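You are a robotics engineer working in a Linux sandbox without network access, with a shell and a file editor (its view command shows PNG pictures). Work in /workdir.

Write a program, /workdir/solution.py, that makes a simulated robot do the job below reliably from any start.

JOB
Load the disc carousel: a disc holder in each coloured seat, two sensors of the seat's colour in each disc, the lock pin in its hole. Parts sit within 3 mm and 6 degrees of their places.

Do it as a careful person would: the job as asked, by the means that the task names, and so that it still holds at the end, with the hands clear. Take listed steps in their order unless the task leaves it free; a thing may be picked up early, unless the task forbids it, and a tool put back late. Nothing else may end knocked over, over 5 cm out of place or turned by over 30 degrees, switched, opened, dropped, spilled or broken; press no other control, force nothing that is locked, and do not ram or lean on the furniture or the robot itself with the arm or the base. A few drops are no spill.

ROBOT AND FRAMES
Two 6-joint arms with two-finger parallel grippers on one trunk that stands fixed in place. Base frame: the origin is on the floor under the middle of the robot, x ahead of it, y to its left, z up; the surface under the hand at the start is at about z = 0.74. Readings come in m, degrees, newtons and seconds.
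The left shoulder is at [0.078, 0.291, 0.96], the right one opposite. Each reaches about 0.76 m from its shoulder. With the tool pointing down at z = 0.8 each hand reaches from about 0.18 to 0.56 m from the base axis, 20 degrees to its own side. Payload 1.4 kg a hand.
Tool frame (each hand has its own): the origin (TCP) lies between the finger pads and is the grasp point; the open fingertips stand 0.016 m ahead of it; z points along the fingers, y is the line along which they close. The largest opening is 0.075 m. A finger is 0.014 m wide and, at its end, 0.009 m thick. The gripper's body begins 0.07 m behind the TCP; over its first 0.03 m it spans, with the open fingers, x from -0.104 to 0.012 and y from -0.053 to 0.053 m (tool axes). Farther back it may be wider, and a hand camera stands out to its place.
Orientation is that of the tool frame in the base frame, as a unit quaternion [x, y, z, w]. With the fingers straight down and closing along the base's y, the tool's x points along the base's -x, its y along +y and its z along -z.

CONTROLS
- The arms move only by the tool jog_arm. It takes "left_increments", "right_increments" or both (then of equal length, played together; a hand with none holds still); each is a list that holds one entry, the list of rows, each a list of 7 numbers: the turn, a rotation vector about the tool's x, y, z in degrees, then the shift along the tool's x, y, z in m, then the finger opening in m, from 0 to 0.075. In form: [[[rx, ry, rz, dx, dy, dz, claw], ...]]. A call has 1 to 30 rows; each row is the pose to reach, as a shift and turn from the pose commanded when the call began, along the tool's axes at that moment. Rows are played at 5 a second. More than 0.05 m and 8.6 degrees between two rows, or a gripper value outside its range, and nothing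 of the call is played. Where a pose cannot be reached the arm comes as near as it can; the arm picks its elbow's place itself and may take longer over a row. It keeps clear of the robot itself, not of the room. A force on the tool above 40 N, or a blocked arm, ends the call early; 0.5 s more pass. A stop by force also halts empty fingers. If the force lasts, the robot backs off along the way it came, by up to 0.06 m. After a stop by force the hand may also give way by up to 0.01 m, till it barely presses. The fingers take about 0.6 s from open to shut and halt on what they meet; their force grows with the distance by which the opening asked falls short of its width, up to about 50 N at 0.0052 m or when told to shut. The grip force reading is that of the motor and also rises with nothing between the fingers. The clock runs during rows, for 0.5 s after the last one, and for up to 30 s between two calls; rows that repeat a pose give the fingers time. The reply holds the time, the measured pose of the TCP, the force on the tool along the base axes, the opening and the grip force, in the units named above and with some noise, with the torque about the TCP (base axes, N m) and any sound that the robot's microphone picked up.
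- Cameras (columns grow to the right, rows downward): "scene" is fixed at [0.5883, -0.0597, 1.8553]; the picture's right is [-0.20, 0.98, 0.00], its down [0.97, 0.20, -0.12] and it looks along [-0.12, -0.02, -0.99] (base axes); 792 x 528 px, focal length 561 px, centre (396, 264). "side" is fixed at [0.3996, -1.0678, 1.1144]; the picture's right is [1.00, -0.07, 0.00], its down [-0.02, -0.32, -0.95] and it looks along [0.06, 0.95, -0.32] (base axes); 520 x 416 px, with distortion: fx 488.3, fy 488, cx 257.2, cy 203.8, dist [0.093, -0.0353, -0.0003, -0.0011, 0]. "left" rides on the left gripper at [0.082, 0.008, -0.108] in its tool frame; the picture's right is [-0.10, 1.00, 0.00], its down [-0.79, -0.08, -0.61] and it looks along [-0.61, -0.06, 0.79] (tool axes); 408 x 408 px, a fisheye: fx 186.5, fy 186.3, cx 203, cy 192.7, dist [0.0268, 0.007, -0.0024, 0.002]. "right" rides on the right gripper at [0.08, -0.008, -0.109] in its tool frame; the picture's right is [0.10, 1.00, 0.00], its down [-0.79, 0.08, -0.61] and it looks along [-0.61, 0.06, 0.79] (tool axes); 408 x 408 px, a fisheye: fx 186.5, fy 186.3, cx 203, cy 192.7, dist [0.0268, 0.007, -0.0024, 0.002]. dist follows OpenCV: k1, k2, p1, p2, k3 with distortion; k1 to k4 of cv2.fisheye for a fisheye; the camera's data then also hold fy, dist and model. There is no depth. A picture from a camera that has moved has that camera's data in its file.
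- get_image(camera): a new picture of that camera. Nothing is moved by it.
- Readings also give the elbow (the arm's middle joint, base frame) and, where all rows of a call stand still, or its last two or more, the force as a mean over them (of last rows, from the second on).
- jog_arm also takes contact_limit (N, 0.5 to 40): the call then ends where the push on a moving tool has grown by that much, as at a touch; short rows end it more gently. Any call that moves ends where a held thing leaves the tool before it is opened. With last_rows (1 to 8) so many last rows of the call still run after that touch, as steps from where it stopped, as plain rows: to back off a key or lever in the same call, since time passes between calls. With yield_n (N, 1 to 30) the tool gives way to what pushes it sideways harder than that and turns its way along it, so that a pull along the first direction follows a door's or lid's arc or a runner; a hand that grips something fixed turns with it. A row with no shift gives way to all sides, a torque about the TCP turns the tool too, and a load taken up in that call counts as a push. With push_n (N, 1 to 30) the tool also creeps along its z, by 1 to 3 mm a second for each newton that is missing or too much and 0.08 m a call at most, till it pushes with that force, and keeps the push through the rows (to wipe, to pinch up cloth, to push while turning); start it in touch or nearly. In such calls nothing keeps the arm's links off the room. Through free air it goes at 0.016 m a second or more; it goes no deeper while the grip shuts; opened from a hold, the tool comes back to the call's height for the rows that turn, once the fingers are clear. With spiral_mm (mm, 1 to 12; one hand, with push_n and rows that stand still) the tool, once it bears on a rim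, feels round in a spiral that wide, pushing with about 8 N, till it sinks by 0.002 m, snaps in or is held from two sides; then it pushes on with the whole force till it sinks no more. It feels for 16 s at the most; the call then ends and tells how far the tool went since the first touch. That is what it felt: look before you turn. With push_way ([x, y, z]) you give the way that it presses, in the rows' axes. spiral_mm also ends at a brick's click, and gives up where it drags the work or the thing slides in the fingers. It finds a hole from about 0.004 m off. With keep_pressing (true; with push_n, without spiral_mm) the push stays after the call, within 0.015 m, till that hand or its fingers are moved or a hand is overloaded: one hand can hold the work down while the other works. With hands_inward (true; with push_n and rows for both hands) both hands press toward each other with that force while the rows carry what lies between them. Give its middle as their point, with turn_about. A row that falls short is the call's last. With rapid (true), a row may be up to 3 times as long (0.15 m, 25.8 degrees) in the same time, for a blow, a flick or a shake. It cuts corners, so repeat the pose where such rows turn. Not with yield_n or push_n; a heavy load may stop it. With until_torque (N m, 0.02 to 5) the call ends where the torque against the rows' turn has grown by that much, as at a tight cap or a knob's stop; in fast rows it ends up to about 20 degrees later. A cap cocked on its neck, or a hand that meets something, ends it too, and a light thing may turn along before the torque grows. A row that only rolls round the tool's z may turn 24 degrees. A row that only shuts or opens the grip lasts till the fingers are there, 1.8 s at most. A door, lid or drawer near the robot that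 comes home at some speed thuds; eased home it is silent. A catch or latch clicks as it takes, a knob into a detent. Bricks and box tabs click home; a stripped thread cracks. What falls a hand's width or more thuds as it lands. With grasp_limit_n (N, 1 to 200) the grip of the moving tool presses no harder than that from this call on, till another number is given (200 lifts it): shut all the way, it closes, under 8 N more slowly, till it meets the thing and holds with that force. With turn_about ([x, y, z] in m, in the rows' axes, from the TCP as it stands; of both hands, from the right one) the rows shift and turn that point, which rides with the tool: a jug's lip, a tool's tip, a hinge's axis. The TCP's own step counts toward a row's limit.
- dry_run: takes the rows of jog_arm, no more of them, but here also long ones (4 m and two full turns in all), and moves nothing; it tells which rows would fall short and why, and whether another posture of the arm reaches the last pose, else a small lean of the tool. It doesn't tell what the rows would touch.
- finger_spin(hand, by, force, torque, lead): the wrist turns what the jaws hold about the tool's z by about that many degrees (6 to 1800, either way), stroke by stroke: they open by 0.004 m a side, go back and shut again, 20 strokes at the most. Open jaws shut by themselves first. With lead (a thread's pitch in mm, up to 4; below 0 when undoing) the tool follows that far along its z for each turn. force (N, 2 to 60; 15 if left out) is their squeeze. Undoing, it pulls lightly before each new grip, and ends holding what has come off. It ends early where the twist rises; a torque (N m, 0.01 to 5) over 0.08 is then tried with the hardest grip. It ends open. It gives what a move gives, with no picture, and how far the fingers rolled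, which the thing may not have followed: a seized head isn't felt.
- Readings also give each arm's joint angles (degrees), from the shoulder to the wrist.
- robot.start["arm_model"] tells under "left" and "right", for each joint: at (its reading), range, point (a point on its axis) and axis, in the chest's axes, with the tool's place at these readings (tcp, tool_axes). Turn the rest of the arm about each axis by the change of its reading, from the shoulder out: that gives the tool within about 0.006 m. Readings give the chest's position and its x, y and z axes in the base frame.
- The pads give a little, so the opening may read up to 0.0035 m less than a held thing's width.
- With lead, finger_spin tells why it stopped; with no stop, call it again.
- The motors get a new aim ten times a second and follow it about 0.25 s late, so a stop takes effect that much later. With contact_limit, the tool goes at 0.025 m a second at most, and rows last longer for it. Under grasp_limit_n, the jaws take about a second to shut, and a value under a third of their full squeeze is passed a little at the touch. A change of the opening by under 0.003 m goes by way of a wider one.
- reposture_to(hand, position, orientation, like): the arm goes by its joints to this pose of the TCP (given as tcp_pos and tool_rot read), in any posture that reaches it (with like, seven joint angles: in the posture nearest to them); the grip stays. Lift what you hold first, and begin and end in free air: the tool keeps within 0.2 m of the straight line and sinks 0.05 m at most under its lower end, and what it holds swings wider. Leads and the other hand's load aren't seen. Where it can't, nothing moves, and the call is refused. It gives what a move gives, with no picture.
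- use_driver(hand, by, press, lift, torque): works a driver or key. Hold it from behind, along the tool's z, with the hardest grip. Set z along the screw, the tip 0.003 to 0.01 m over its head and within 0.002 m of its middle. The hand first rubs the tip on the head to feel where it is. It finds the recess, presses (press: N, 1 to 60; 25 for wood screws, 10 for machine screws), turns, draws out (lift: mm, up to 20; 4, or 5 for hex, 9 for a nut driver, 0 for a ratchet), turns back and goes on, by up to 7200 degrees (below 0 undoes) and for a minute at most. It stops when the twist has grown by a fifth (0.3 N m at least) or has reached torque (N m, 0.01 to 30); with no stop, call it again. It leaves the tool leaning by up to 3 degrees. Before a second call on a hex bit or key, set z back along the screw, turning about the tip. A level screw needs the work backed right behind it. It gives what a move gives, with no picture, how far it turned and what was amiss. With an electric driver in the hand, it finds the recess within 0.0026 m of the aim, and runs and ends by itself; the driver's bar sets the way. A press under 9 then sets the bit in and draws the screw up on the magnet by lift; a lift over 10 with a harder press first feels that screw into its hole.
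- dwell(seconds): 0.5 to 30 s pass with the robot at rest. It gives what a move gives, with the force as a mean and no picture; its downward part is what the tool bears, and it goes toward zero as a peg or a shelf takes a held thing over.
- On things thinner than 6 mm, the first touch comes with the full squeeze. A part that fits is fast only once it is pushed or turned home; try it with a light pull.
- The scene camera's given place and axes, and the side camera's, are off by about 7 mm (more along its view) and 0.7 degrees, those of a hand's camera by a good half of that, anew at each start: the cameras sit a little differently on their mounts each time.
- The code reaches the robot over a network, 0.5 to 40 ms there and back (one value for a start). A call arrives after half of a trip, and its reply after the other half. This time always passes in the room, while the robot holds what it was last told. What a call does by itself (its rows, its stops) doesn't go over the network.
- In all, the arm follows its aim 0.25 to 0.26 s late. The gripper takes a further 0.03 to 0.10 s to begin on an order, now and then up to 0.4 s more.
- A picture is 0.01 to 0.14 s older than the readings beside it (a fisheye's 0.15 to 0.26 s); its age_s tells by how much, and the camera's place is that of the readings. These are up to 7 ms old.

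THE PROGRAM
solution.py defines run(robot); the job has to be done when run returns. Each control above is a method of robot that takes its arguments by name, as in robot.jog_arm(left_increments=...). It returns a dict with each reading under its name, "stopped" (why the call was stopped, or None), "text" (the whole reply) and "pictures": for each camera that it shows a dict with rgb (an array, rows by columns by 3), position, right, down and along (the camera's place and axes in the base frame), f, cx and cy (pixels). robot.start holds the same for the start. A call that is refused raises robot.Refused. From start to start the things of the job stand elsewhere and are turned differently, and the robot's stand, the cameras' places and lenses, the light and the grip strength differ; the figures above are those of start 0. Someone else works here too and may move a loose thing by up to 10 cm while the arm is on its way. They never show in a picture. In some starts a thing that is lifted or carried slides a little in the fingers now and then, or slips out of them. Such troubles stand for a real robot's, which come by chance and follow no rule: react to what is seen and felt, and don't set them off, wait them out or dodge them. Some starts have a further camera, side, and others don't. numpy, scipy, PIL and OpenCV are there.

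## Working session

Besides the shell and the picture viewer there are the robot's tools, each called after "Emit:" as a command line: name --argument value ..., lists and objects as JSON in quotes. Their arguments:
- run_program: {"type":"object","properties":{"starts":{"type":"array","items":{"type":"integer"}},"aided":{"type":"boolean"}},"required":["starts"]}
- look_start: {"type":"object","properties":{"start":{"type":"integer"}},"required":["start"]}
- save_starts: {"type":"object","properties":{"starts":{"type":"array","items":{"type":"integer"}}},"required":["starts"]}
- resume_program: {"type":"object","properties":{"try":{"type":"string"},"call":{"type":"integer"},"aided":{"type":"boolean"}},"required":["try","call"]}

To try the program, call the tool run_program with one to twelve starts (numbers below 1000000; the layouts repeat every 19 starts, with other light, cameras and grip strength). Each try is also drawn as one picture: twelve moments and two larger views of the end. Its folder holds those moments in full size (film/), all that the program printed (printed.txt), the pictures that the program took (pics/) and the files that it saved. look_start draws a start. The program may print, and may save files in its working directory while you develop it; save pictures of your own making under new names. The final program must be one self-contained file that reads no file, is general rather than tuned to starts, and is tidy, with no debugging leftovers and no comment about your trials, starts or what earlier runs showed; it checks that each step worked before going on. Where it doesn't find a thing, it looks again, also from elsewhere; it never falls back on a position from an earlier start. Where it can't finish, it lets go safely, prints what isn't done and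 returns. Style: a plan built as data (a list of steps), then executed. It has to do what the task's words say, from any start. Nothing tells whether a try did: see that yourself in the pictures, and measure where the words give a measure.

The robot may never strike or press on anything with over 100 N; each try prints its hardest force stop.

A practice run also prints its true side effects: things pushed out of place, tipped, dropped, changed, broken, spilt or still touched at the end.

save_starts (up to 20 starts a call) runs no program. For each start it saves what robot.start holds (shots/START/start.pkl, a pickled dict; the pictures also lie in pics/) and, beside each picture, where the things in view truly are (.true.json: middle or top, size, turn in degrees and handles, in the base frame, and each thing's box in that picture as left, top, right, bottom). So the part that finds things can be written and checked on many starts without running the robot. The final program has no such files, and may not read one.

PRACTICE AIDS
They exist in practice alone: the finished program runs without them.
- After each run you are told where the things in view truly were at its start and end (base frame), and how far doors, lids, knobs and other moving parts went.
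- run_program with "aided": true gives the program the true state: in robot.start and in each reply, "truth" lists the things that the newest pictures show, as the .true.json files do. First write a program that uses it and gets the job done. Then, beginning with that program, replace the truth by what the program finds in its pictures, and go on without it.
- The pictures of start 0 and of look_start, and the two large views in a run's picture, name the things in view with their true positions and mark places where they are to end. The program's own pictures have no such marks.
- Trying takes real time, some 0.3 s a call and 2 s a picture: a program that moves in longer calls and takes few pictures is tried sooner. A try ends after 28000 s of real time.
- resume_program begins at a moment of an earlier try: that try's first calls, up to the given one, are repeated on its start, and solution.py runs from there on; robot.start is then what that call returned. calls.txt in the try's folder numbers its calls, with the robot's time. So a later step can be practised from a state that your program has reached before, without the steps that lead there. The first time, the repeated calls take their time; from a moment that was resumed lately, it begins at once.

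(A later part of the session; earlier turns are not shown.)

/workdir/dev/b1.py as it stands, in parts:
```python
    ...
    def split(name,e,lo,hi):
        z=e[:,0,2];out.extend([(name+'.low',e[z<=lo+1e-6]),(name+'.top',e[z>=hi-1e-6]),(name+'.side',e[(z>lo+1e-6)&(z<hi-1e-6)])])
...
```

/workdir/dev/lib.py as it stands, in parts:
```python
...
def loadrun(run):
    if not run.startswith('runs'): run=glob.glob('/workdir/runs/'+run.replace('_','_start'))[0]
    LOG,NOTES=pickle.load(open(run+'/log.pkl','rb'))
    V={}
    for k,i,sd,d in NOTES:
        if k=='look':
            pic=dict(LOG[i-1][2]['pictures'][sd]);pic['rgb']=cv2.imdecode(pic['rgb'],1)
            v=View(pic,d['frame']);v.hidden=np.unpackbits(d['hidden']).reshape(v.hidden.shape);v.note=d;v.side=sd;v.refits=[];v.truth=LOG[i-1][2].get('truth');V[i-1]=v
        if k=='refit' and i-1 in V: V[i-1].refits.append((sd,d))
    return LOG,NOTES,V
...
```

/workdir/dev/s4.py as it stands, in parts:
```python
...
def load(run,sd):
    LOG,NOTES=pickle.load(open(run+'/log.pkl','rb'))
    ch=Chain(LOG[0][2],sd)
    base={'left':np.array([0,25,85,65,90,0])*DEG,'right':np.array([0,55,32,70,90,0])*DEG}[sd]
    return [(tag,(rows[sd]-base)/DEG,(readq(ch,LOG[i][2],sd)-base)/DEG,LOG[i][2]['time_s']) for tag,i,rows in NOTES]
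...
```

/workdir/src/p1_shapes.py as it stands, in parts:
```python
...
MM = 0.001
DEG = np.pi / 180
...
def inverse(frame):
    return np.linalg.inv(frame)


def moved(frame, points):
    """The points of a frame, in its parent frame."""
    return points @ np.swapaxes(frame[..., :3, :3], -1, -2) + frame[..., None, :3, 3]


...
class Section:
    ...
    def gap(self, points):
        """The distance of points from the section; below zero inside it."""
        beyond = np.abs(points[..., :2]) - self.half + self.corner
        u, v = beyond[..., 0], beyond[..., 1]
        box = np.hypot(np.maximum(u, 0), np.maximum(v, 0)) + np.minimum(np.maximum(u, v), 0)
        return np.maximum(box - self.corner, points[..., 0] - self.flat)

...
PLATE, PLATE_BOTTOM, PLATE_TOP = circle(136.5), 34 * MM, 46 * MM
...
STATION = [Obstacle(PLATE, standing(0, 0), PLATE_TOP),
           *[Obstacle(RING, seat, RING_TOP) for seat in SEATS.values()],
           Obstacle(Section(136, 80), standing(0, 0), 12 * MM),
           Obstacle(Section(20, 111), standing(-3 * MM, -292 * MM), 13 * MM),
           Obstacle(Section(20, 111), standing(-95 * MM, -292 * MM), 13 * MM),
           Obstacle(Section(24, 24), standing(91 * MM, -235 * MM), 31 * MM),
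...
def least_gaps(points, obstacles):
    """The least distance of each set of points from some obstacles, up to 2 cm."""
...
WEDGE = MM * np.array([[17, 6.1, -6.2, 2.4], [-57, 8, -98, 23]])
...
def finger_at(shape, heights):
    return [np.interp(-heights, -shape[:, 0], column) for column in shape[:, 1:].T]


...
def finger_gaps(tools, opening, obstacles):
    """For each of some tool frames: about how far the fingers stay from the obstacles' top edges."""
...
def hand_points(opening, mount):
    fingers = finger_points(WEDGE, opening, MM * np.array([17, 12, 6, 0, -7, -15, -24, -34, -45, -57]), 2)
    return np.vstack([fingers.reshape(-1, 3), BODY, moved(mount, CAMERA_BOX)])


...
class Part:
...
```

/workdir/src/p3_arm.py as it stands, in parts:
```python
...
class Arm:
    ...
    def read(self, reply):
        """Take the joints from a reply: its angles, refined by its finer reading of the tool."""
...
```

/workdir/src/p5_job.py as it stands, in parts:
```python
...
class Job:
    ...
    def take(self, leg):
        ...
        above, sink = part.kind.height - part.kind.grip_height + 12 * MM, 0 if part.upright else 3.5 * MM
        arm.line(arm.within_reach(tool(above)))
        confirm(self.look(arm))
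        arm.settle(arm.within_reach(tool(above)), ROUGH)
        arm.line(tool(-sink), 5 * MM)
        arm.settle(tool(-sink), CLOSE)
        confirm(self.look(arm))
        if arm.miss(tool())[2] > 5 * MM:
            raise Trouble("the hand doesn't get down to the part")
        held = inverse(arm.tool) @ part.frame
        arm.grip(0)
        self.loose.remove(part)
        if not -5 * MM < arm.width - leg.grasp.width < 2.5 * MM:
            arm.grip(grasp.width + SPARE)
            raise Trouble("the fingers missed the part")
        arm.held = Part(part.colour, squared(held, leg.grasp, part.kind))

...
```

View /workdir/tmp/a.png

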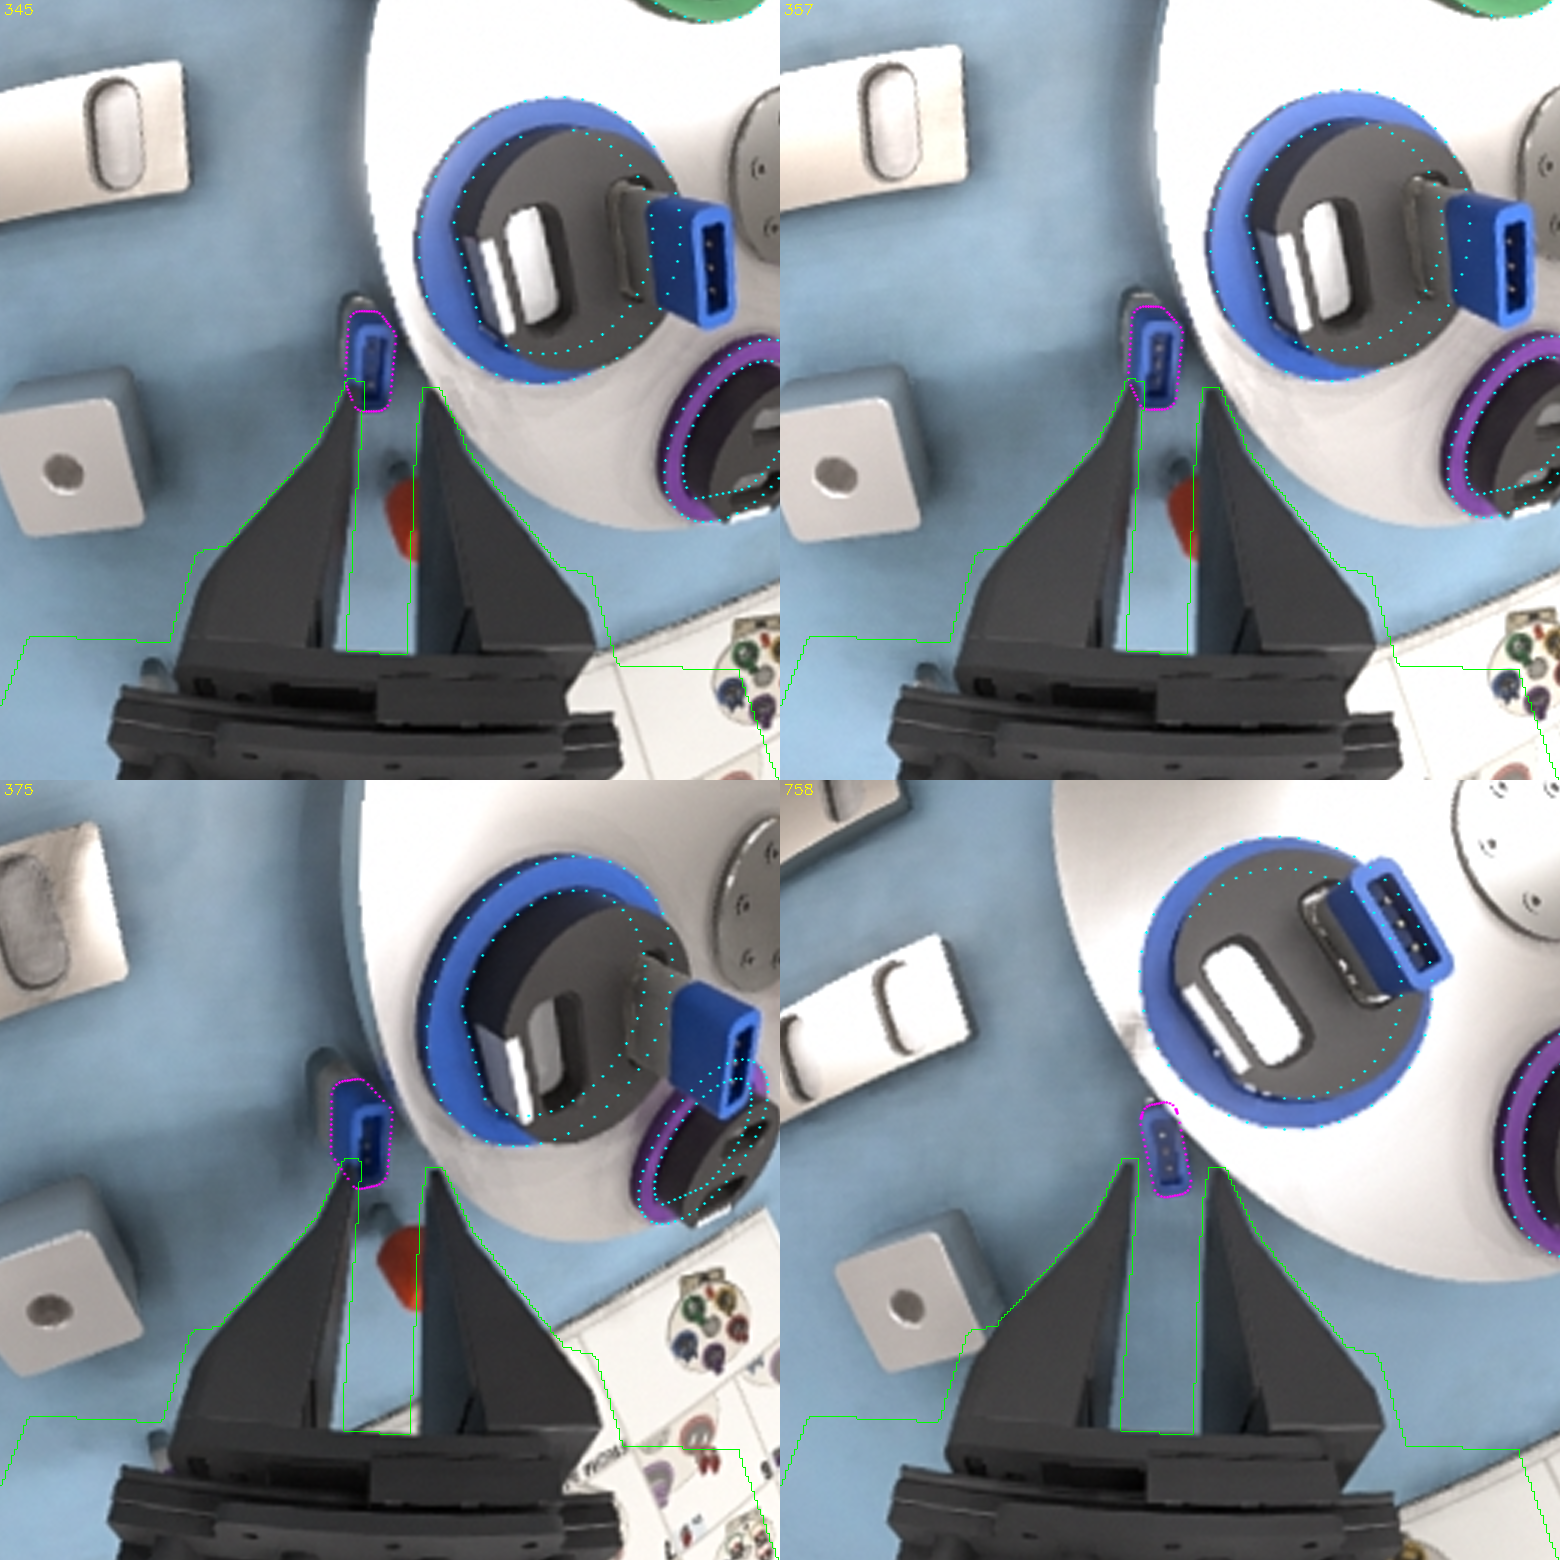

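```bash
cd /workdir; export OMP_NUM_THREADS=1 OPENBLAS_NUM_THREADS=1; cat > dev/stuck.py <<'E'
from lib import *
for run in sys.argv[1:]:
    d0=glob.glob('/workdir/runs/'+run.replace('_','_start'))[0]
    L,N=pickle.load(open(d0+'/log.pkl','rb'))
    idx=[int(l.split()[0]) for l in open(d0+'/log.txt') if "get down" in l]
    for i in idx:
        tk=[d for k,j,s,d in N if k=='take' and j<i][-1]
        k,j,s,d=[n for n in N if n[0]=='look' and n[1]-1<=i][-1]
        T=d['frame']@inverse(d['mount']);w=d['width']
        others=[Part(c,f) for c,f in tk['parts'] if not np.allclose(f,tk['frame'])]+[Part(c,f) for c,f in tk['fitted'].values()]
        obs=STATION+[p.obstacle for p in others]
        tips=moved(T,np.array([[x*MM,sg*w/2,17*MM] for sg in(1,-1) for x in(6,-6)]))
        hand=hand_points(w,d['mount'])
        g=np.array([least_gaps(moved(T,hand)[:,None],[o]) for o in obs]);a,b=np.unravel_index(g.argmin(),g.shape)
        fg=[finger_gaps(T[None],w,[o])[0] for o in obs]
        print(run,i,s[0],tk['colour'][:3],(tk['frame'][:2,3]*1000).round(),'w',round(w*1000,1),'tcp',(T[:3,3]*1000).round(),'tips rim',(PLATE.gap(tips)*1000).round(1),'z',(tips[:,2]*1000).round(1),'ang',round(np.arctan2(tips[:,1].mean(),tips[:,0].mean())/DEG),'| pts',a,round(g.min()*1000,1),(hand[b]*1000).round(),'fg',np.argmin(fg),round(min(fg)*1000,1), 'tilt',round(np.arcsin(-T[2,0])/DEG),'roll',round(np.arcsin(T[2,1])/DEG))
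E
python3 dev/stuck.py 023_15 023_16 023_18 023_23 023_12 023_17
```

```text
023_15 357 r blu [  65. -132.] w 17.2 tcp [  75. -136.   60.] tips rim [ 3.9 10.6 18.1 24.1] z [46.5 45.  42.4 40.9] ang -61 | pts 0 2.3 [ 6. 11. 17.] fg 0 3.7 tilt -7 roll 14
023_15 375 r blu [  65. -133.] w 19.0 tcp [  71. -137.   58.] tips rim [ 2.3 10.  16.3 23.4] z [46.7 47.3 38.4 39.1] ang -61 | pts 0 1.8 [ 6. 12. 17.] fg 0 2.5 tilt 3 roll 26
023_15 393 r blu [  64. -133.] w 19.0 tcp [  70. -138.   58.] tips rim [ 2.3  9.9 16.6 23.7] z [46.5 47.7 38.4 39.6] ang -61 | pts 0 1.6 [ 6. 12. 17.] fg 0 2.7 tilt 6 roll 25
023_15 411 r blu [  64. -133.] w 19.0 tcp [  71. -138.   58.] tips rim [ 2.5 10.3 16.5 23.7] z [46.4 47.1 38.2 38.9] ang -61 | pts 0 1.6 [ 6. 12. 17.] fg 0 2.5 tilt 4 roll 26
023_15 429 r blu [  64. -133.] w 22.7 tcp [  72. -133.   58.] tips rim [-1.4  8.5 11.1 20.1] z [48.3 47.3 38.7 37.8] ang -60 | pts 0 2.3 [ 6. 11. 17.] fg 0 3.4 tilt -4 roll 25
023_15 758 r blu [  65. -130.] w 20.1 tcp [  77. -133.   63.] tips rim [ 1.9 11.  15.2 23.5] z [49.1 45.3 49.2 45.4] ang -61 | pts 0 3.1 [ 6. 12. 17.] fg 0 3.0 tilt -18 roll 0
023_15 784 r blu [  64. -130.] w 19.9 tcp [  76. -131.   64.] tips rim [ 0.5  9.6 13.6 22. ] z [49.8 46.1 50.  46.2] ang -61 | pts 0 3.8 [ 6. 12. 17.] fg 0 3.3 tilt -18 roll 0
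023_15 810 r blu [  65. -130.] w 20.0 tcp [  75. -131.   64.] tips rim [ 0.1  9.3 13.3 21.7] z [49.9 46.1 50.1 46.3] ang -61 | pts 0 3.9 [ 6. 12. 17.] fg 0 3.2 tilt -18 roll -1
023_15 836 r blu [  65. -130.] w 20.0 tcp [  75. -131.   64.] tips rim [ 0.2  9.3 13.6 21.9] z [49.8 46.3 49.7 46.2] ang -61 | pts 0 3.8 [ 6. 10. 17.] fg 0 3.3 tilt -17 roll 0
023_16 204 l bla [-121.  129.] w 58.8 tcp [-120.  133.   44.] tips rim [72.7 72.5 14.  13.7] z [29.8 26.5 29.  25.7] ang 133 | pts 0 6.5 [  7. -37.   0.] fg 0 5.3 tilt -16 roll 1
023_16 239 l bla [-121.  130.] w 59.3 tcp [-123.  138.   46.] tips rim [80.3 80.4 22.3 22.1] z [39.2 34.  28.6 23.4] ang 134 | pts 0 8.8 [  7. -39.  -7.] fg 0 5.9 tilt -26 roll 10
023_16 269 r bla [-121.  130.] w 59.6 tcp [-129.  144.  225.] tips rim [87.1 86.2 27.9 26.7] z [209.1 207.  209.5 207.4] ang 133 | pts 0 20.0 [ 6. 30. 17.] fg 0 20.0 tilt -10 roll 0
023_16 305 l bla [-122.  130.] w 59.5 tcp [-123.  138.   40.] tips rim [79.  78.4 19.9 19. ] z [30.9 23.8 29.6 22.5] ang 135 | pts 0 9.7 [  7. -39.  -7.] fg 0 6.7 tilt -36 roll 1
023_16 335 r bla [-122.  130.] w 59.6 tcp [ 24.  -5. 173.] tips rim [-114.6 -107.2  -94.5  -90.2] z [159.1 155.1 158.5 154.5] ang -18 | pts 0 20.0 [ 6. 30. 17.] fg 0 20.0 tilt -19 roll 1
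023_16 361 r bla [-122.  131.] w 59.6 tcp [  7.   1. 140.] tips rim [-106.9 -107.  -105.4 -105.5] z [127.  121.5 127.3 121.8] ang -107 | pts 0 20.0 [ 6. 30. 17.] fg 0 20.0 tilt -27 roll 0
023_16 393 l bla [-122.  130.] w 59.3 tcp [-126.  139.   45.] tips rim [82.  81.6 22.9 22.4] z [31.1 27.8 28.8 25.4] ang 134 | pts 0 13.7 [  7. -39.  -7.] fg 0 12.8 tilt -16 roll 2
023_16 473 r gre [-132. -150.] w 27.0 tcp [-123. -146.   56.] tips rim [65.8 54.4 60.4 48.7] z [48.6 48.  35.  34.3] ang -133 | pts 0 8.9 [-46. -25. -15.] fg 0 8.7 tilt -3 roll 30
023_16 728 r yel [-159. -265.] w 22.0 tcp [-156. -293.  258.] tips rim [181.6 192.1 192.  202.2] z [242.1 239.  243.3 240.1] ang -118 | pts 0 20.0 [ 6. 11. 17.] fg 0 20.0 tilt -15 roll -3
023_16 755 r yel [-158. -264.] w 20.9 tcp [-153. -285.  251.] tips rim [177.5 188.8 185.1 196.1] z [233.3 231.9 238.  236.6] ang -119 | pts 0 20.0 [ 6. 10. 17.] fg 0 20.0 tilt -7 roll -13
023_16 782 r yel [-158. -264.] w 23.2 tcp [-152. -288.  252.] tips rim [179.2 190.4 188.4 199.3] z [233.3 232.1 238.9 237.7] ang -119 | pts 0 20.0 [ 6. 12. 17.] fg 0 20.0 tilt -6 roll -14
023_16 809 r yel [-158. -264.] w 23.2 tcp [-157. -281.  250.] tips rim [175.6 186.9 183.8 194.9] z [231.3 229.9 236.8 235.4] ang -120 | pts 0 20.0 [ 6. 12. 17.] fg 0 20.0 tilt -7 roll -14
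023_16 836 r yel [-158. -265.] w 23.2 tcp [-152. -283.  251.] tips rim [175.3 186.5 184.7 195.5] z [232.7 231.5 238.5 237.3] ang -119 | pts 0 20.0 [ 6. 12. 17.] fg 0 20.0 tilt -6 roll -15
023_16 863 r yel [-158. -264.] w 23.2 tcp [-151. -282.  251.] tips rim [173.7 184.5 184.5 195. ] z [232.3 231.1 238.2 237. ] ang -119 | pts 0 20.0 [ 6. 12. 17.] fg 0 20.0 tilt -6 roll -15
023_18 412 r pur [ -52. -151.] w 18.2 tcp [ -59. -160.   42.] tips rim [30.  19.4 36.4 26.3] z [24.4 28.8 23.8 28.2] ang -110 | pts 0 8.0 [-27.  16.   0.] fg 0 6.4 tilt 21 roll 2
023_18 432 r pur [ -52. -151.] w 27.1 tcp [ -49. -162.   52.] tips rim [25.4 32.6 12.7 20.4] z [45.9 37.1 44.1 35.3] ang -105 | pts 8 6.5 [-98.  14. -57.] fg 8 5.7 tilt -47 roll 4
023_23 563 r yel [-164.   12.] w 18.9 tcp [-162.    8.   48.] tips rim [39.  41.  21.4 23.8] z [33.  37.  28.  32.1] ang 176 | pts 0 5.0 [  7. -19.  -7.] fg 0 6.5 tilt 20 roll 15
023_12 241 l bla [128. 132.] w 63.5 tcp [126. 132.  39.] tips rim [77.6 78.2 14.2 14.8] z [20.7 26.4 21.8 27.5] ang 44 | pts 0 5.4 [  7. -43. -15.] fg 0 4.8 tilt 28 roll -1
023_17 576 r yel [  47. -140.] w 17.8 tcp [  58. -143.   63.] tips rim [ 3.4 11.8 16.2 24. ] z [49.1 45.2 49.2 45.3] ang -69 | pts 0 3.5 [ 6. 11. 17.] fg 0 3.9 tilt -19 roll 0
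023_17 602 r yel [  47. -140.] w 18.2 tcp [  57. -144.   63.] tips rim [ 3.8 12.3 17.  24.7] z [48.9 45.  48.9 45. ] ang -70 | pts 0 3.6 [ 6. 12. 17.] fg 0 3.7 tilt -19 roll 0
```

```bash
cd /workdir; export OMP_NUM_THREADS=1 OPENBLAS_NUM_THREADS=1; ls runs | wc -l; ls runs | tr '\n' ' '; cat > dev/rim.py <<'E'
from lib import *
ang=np.arange(720)*0.5*DEG
R=[]
for d0 in sorted(glob.glob('/workdir/runs/0[012]*_start*')):
    if int(d0.split('/')[-1][:3])<10: continue
    try: L,N=pickle.load(open(d0+'/log.pkl','rb'))
    except Exception: continue
    txt=open(d0+'/log.txt').read().split('\n')
    stuck={int(l.split()[0]) for l in txt if "get down" in l}
    for k,i,s,d in N:
        if k=='look':
            T=d['frame']@inverse(d['mount']);w=d['width']
            if T[2,3]>0.066 or not d['located'] or not 0.12<np.hypot(*T[:2,3])<0.21: continue
            # radial distance at which the plane z=46 first meets the wedge
            rr=np.arange(125,165,0.5)*MM
            P=np.stack([rr[:,None]*np.cos(ang),rr[:,None]*np.sin(ang),0*rr[:,None]*ang+0.0455],-1)
            x,y,z=np.moveaxis((P-T[:3,3])@T[:3,:3],-1,0)
            y=np.abs(y)-w/2;near,far,th=finger_at(WEDGE,z.ravel());near,far,th=[a.reshape(z.shape) for a in(near,far,th)]
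            ins=(x<near)&(x>far)&(y>0)&(y<th)&(z<0.017)&(z>-0.057)
            if ins.any():
                a,b=np.argwhere(ins)[0]
                R.append((ang[b]/DEG,rr[a]*1000-136.5,d0.split('/')[-1],i-1,(i-1) in stuck,np.round([x[a,b]*1000,y[a,b]*1000,z[a,b]*1000]),round(w*1000)))
for r in sorted(R,key=lambda r:r[0]):
    if r[1]<14: print(*r)
E
python3 dev/rim.py
```

```text
48
002_start0 003_start0 004_start0 005_start0 005_start12 005_start16 006_start0 006_start16 007_start0 007_start16 008_start0 009_start0 010_start0 011_start1 011_start2 012_start3 012_start4 012_start5 012_start6 013_start3 014_start16 014_start4 015_start11 015_start7 015_start8 015_start9 016_start8 016_start9 017_start11 017_start7 017_start8 017_start9 018_start10 018_start13 018_start14 018_start9 019_start13 020_start0 021_start0 022_start10 023_start12 023_start15 023_start16 023_start17 023_start18 023_start23 023_start24 023_start29 Traceback (most recent call last):
  File "/workdir/dev/rim.py", line 8, in <module>
    txt=open(d0+'/log.txt').read().split('\n')
        ~~~~^^^^^^^^^^^^^^^
FileNotFoundError: [Errno 2] No such file or directory: '/workdir/runs/010_start0/log.txt'
```

```bash
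cd /workdir; export OMP_NUM_THREADS=1 OPENBLAS_NUM_THREADS=1; sed -i 's/\[:3\])<10/[:3])<11/' dev/rim.py; sed -i "s|    txt=open(d0+'/log.txt').read().split('\\\\n')|    txt=open(d0+'/log.txt').read().split('\\\\n') if glob.glob(d0+'/log.txt') else []|" dev/rim.py; python3 dev/rim.py
```

```text
0.0 9.0 015_start7 333 False [  7.   7. -19.] 56
26.0 2.0 015_start8 2167 False [ 6.  8. -6.] 9
28.0 1.5 015_start8 2164 False [ 6.  8. -6.] 18
48.5 5.500000000000028 023_start12 241 True [ 2.  9. -8.] 64
49.5 7.000000000000028 018_start14 235 False [ 6.  7. -2.] 74
50.5 6.000000000000028 023_start12 230 False [ 6.  9. -7.] 64
52.5 6.000000000000028 018_start14 238 False [  7.  12. -21.] 74
76.5 11.5 012_start3 59 False [ 7.  9. -5.] 74
86.0 11.0 023_start24 73 False [  7.  12. -19.] 71
87.5 10.5 012_start5 33 False [ 6.  8. -3.] 70
87.5 9.0 023_start24 66 False [ 6.  8. -7.] 71
88.5 10.0 012_start5 38 False [  7.  12. -20.] 53
95.5 6.500000000000028 015_start11 197 False [  7.   4. -22.] 75
99.5 12.5 017_start7 76 False [-40.   9. -10.] 70
99.5 11.5 023_start17 243 False [-51.  12. -20.] 74
102.5 13.5 018_start10 483 False [-41.  10. -11.] 27
104.0 10.0 015_start8 48 False [ 7.  8. -3.] 75
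104.5 10.5 017_start8 66 False [ 6.  8. -2.] 75
105.5 6.500000000000028 015_start8 52 False [  7.  13. -21.] 75
105.5 7.500000000000028 017_start8 70 False [  6.  12. -20.] 75
117.0 11.5 023_start16 371 False [-37.  12. -16.] 60
117.49999999999999 7.000000000000028 023_start16 305 True [-26.  14. -26.] 60
119.99999999999999 6.500000000000028 023_start16 239 True [-25.  13. -20.] 59
121.0 6.500000000000028 023_start16 286 False [-19.  12. -19.] 59
122.50000000000001 7.000000000000028 023_start16 220 False [-21.   9.  -8.] 59
122.50000000000001 8.0 023_start16 374 False [-24.  10. -11.] 59
122.50000000000001 13.5 023_start16 393 True [-24.  10. -10.] 59
124.0 13.5 017_start11 190 False [-18.   0.   7.] 74
124.49999999999999 13.5 015_start11 174 False [-18.   0.   7.] 74
125.00000000000001 5.000000000000028 015_start8 194 False [  7.  11. -14.] 70
125.00000000000001 4.5 023_start16 193 False [-16.   8.  -4.] 60
125.5 12.5 017_start9 710 False [-39.   9.  -9.] 27
125.5 10.5 018_start14 256 False [ 5.  3. 13.] 75
125.5 5.500000000000028 023_start16 204 True [-15.   9.  -6.] 59
126.0 9.0 015_start8 197 False [  6.  10. -11.] 56
126.49999999999999 7.000000000000028 023_start24 500 False [-33.   8.  -5.] 21
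127.00000000000001 4.0 015_start8 175 False [ 6.  7. -1.] 70
127.00000000000001 10.5 015_start9 1153 False [-39.   9. -10.] 27
127.00000000000001 13.5 018_start9 699 False [-38.   9.  -9.] 27
127.5 3.0 017_start8 300 False [  7.  13. -20.] 71
127.5 11.5 023_start18 552 False [  3.  10. -10.] 26
129.0 6.500000000000028 017_start8 297 False [ 6.  8. -3.] 71
129.5 13.5 017_start8 600 False [-38.   9.  -9.] 27
138.0 8.0 018_start9 210 False [-34.   7.  -6.] 56
138.5 10.5 017_start9 220 False [-30.   7.  -2.] 57
138.5 6.000000000000028 017_start9 229 False [-33.   8.  -5.] 57
139.0 9.0 015_start9 385 False [-32.   7.  -4.] 57
139.0 10.5 018_start9 206 False [-29.   6.  -1.] 56
139.5 6.500000000000028 015_start9 396 False [-31.   8.  -4.] 57
139.5 7.000000000000028 015_start9 408 False [-31.   8.  -3.] 57
156.5 5.000000000000028 023_start15 654 False [  6.   9. -10.] 21
168.5 7.000000000000028 018_start14 601 False [-39.   9. -10.] 27
178.0 6.500000000000028 023_start23 563 True [ 6.  8. -5.] 19
180.0 2.5 017_start11 329 False [  7.  10. -13.] 21
180.5 12.0 017_start11 325 False [ 6.  4. 10.] 21
182.5 5.500000000000028 023_start23 579 False [-24.   8.  -2.] 16
185.5 6.500000000000028 012_start4 757 False [-31.   8.  -4.] 9
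190.0 13.0 023_start24 236 False [ 7.  1. -7.] 71
190.0 6.500000000000028 023_start24 239 False [  7.   1. -23.] 71
205.5 7.000000000000028 015_start9 1038 False [ 6.  2. 15.] 36
205.5 8.0 015_start9 1046 False [ 6.  8. -3.] 24
207.5 5.000000000000028 015_start9 1043 False [ 6.  7. -4.] 36
207.5 4.5 017_start9 608 False [ 6.  7. -2.] 36
208.0 5.000000000000028 018_start9 573 False [ 7.  7. -3.] 36
215.0 7.000000000000028 018_start10 66 False [ 6.  4. 11.] 22
215.5 2.5 018_start10 79 False [ 6.  8. -4.] 22
216.0 1.5 023_start29 573 False [ 6.  8. -5.] 20
216.5 9.0 023_start29 563 False [ 6.  2. 17.] 20
224.0 10.5 023_start23 392 False [ 6.  9. -9.] 27
225.5 6.500000000000028 018_start9 1507 False [-14.   5.   6.] 27
227.0 13.5 018_start9 1112 False [-17.   5.   8.] 41
230.0 2.0 015_start9 506 False [-8.  2. 15.] 20
230.0 -2.0 015_start9 525 False [-15.   4.   9.] 20
230.0 2.5 017_start9 330 False [-18.   5.   7.] 17
230.0 1.5 018_start9 341 False [-19.   5.   7.] 17
230.5 6.000000000000028 012_start5 288 False [ 6.  3. 12.] 18
230.5 6.500000000000028 017_start9 319 False [-6.  2. 16.] 17
230.5 5.500000000000028 018_start14 533 False [ 6.  9. -7.] 38
230.5 6.000000000000028 018_start9 330 False [-7.  2. 17.] 17
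231.5 9.0 015_start7 906 False [-1.  2. 17.] 32
231.5 0.5 015_start9 528 False [-15.   4.   9.] 9
231.5 12.5 017_start7 572 False [-4.  1. 17.] 32
232.00000000000003 6.500000000000028 012_start5 294 False [ 6.  9. -8.] 9
232.00000000000003 5.000000000000028 015_start7 915 False [ 7.  7. -2.] 24
233.0 4.5 017_start7 575 False [ 6.  7. -4.] 32
233.0 11.5 018_start14 525 False [ 5.  3. 13.] 38
233.49999999999997 4.5 015_start7 912 False [ 6.  7. -2.] 32
234.0 -0.5 017_start11 583 False [-38.  10. -10.] 27
235.5 5.500000000000028 023_start24 347 False [ 6.  7. -2.] 17
236.00000000000003 7.500000000000028 017_start11 567 False [-38.   9.  -9.] 9
236.5 10.0 023_start15 553 False [ 7.  3. -3.] 41
236.5 12.0 023_start24 343 False [-5.  2. 17.] 17
238.0 6.500000000000028 012_start6 395 False [ 6.  4. 12.] 21
238.50000000000003 10.5 012_start6 400 False [ 7.  9. -8.] 9
239.99999999999997 12.5 015_start11 551 False [-33.   8.  -4.] 9
241.00000000000003 9.0 015_start11 555 False [-38.   9.  -9.] 9
242.49999999999997 8.5 018_start10 384 False [-33.   9.  -6.] 27
243.99999999999997 8.0 018_start13 599 False [-8.  2. 15.] 21
243.99999999999997 2.0 018_start13 610 False [-18.   4.   7.] 21
243.99999999999997 9.0 023_start29 293 False [-39.  10. -10.] 21
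245.00000000000003 8.0 023_start18 443 False [-23.   6.   3.] 27
245.5 4.0 023_start18 514 False [-32.   8.  -5.] 38
247.0 6.500000000000028 012_start3 378 False [ 6.  4. 11.] 21
247.0 7.500000000000028 012_start3 385 False [ 6.  9. -8.] 9
247.50000000000003 9.0 023_start18 412 True [-21.   5.   5.] 18
250.00000000000003 13.5 023_start18 432 True [ 6.  3. 14.] 27
254.00000000000003 9.0 018_start14 632 False [ 6.  4. 11.] 27
254.00000000000003 5.000000000000028 018_start14 643 False [ 6.  9. -7.] 27
254.5 7.000000000000028 017_start7 510 False [ 6.  1. 17.] 32
255.0 6.000000000000028 015_start7 843 False [ 6.  2. 16.] 32
255.49999999999997 4.0 015_start7 850 False [ 6.  8. -3.] 24
256.5 2.0 015_start7 847 False [ 6.  8. -3.] 32
256.5 3.0 017_start7 513 False [ 7.  8. -4.] 32
284.0 9.5 023_start12 578 False [ 6.  7. -4.] 41
287.0 10.5 015_start8 1686 False [ 5.  4. 11.] 24
288.0 6.500000000000028 017_start8 485 False [ 6.  3. 14.] 24
290.5 8.0 015_start8 1705 False [ 6.  9. -8.] 24
291.0 6.000000000000028 017_start8 489 False [ 6.  9. -8.] 24
293.5 3.5 023_start17 613 False [ 6.  7. -3.] 25
294.5 10.5 023_start17 602 True [-5.  1. 17.] 18
295.0 9.0 018_start14 371 False [ 6.  3. 14.] 21
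295.0 11.0 023_start17 557 False [-6.  1. 17.] 18
295.0 10.0 023_start17 576 True [-5.  2. 17.] 18
295.0 11.0 023_start17 583 False [-6.  2. 17.] 18
295.5 3.0 018_start14 382 False [ 6.  9. -8.] 21
302.0 8.5 023_start15 357 True [-3.  0. 17.] 17
303.5 9.0 015_start9 1123 False [  6.  11. -14.] 28
303.5 10.0 023_start15 758 True [-6.  1. 17.] 20
304.0 12.0 012_start4 531 False [  6.  10. -10.] 9
304.0 8.0 017_start9 679 False [  6.  11. -14.] 28
304.0 8.0 018_start9 668 False [  7.  11. -14.] 28
305.0 10.0 023_start23 449 False [ 6.  3. 13.] 21
305.0 6.500000000000028 023_start23 453 False [ 6.  9. -8.] 21
305.5 9.5 012_start4 523 False [ 5.  3. 13.] 24
309.0 6.500000000000028 015_start11 445 False [ 6.  8. -5.] 9
309.0 8.5 018_start9 664 False [ 5.  4. 10.] 28
309.5 8.0 015_start9 1119 False [ 6.  4. 10.] 28
309.5 10.0 017_start9 675 False [ 6.  3. 11.] 28
310.0 3.5 015_start11 442 False [ 7.  8. -5.] 17
311.0 8.5 017_start11 394 False [ 6.  4. 11.] 21
311.5 2.5 017_start11 405 False [ 7.  9. -7.] 20
323.0 13.5 023_start15 702 False [6. 7. 1.] 38
325.0 10.0 015_start7 716 False [ 7.  1. -4.] 24
326.5 6.000000000000028 023_start17 319 False [ 6.  8. -5.] 21
328.0 10.0 017_start7 377 False [ 7.  0. -3.] 41
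328.5 10.5 015_start7 713 False [ 6.  1. -4.] 41
338.0 7.000000000000028 015_start11 271 False [  7.  12. -17.] 24
338.0 6.500000000000028 017_start11 268 False [  6.  12. -18.] 26
344.5 8.0 018_start10 107 False [ 5.  8. -4.] 75
344.5 5.500000000000028 018_start10 118 False [  6.  10. -10.] 75
344.5 11.5 023_start29 65 False [ 6.  8. -3.] 68
344.5 7.500000000000028 023_start29 68 False [  6.  12. -19.] 68
357.5 9.5 015_start7 330 False [  7.   4. -19.] 74
358.5 12.5 017_start7 236 False [  7.   2. -18.] 75
```

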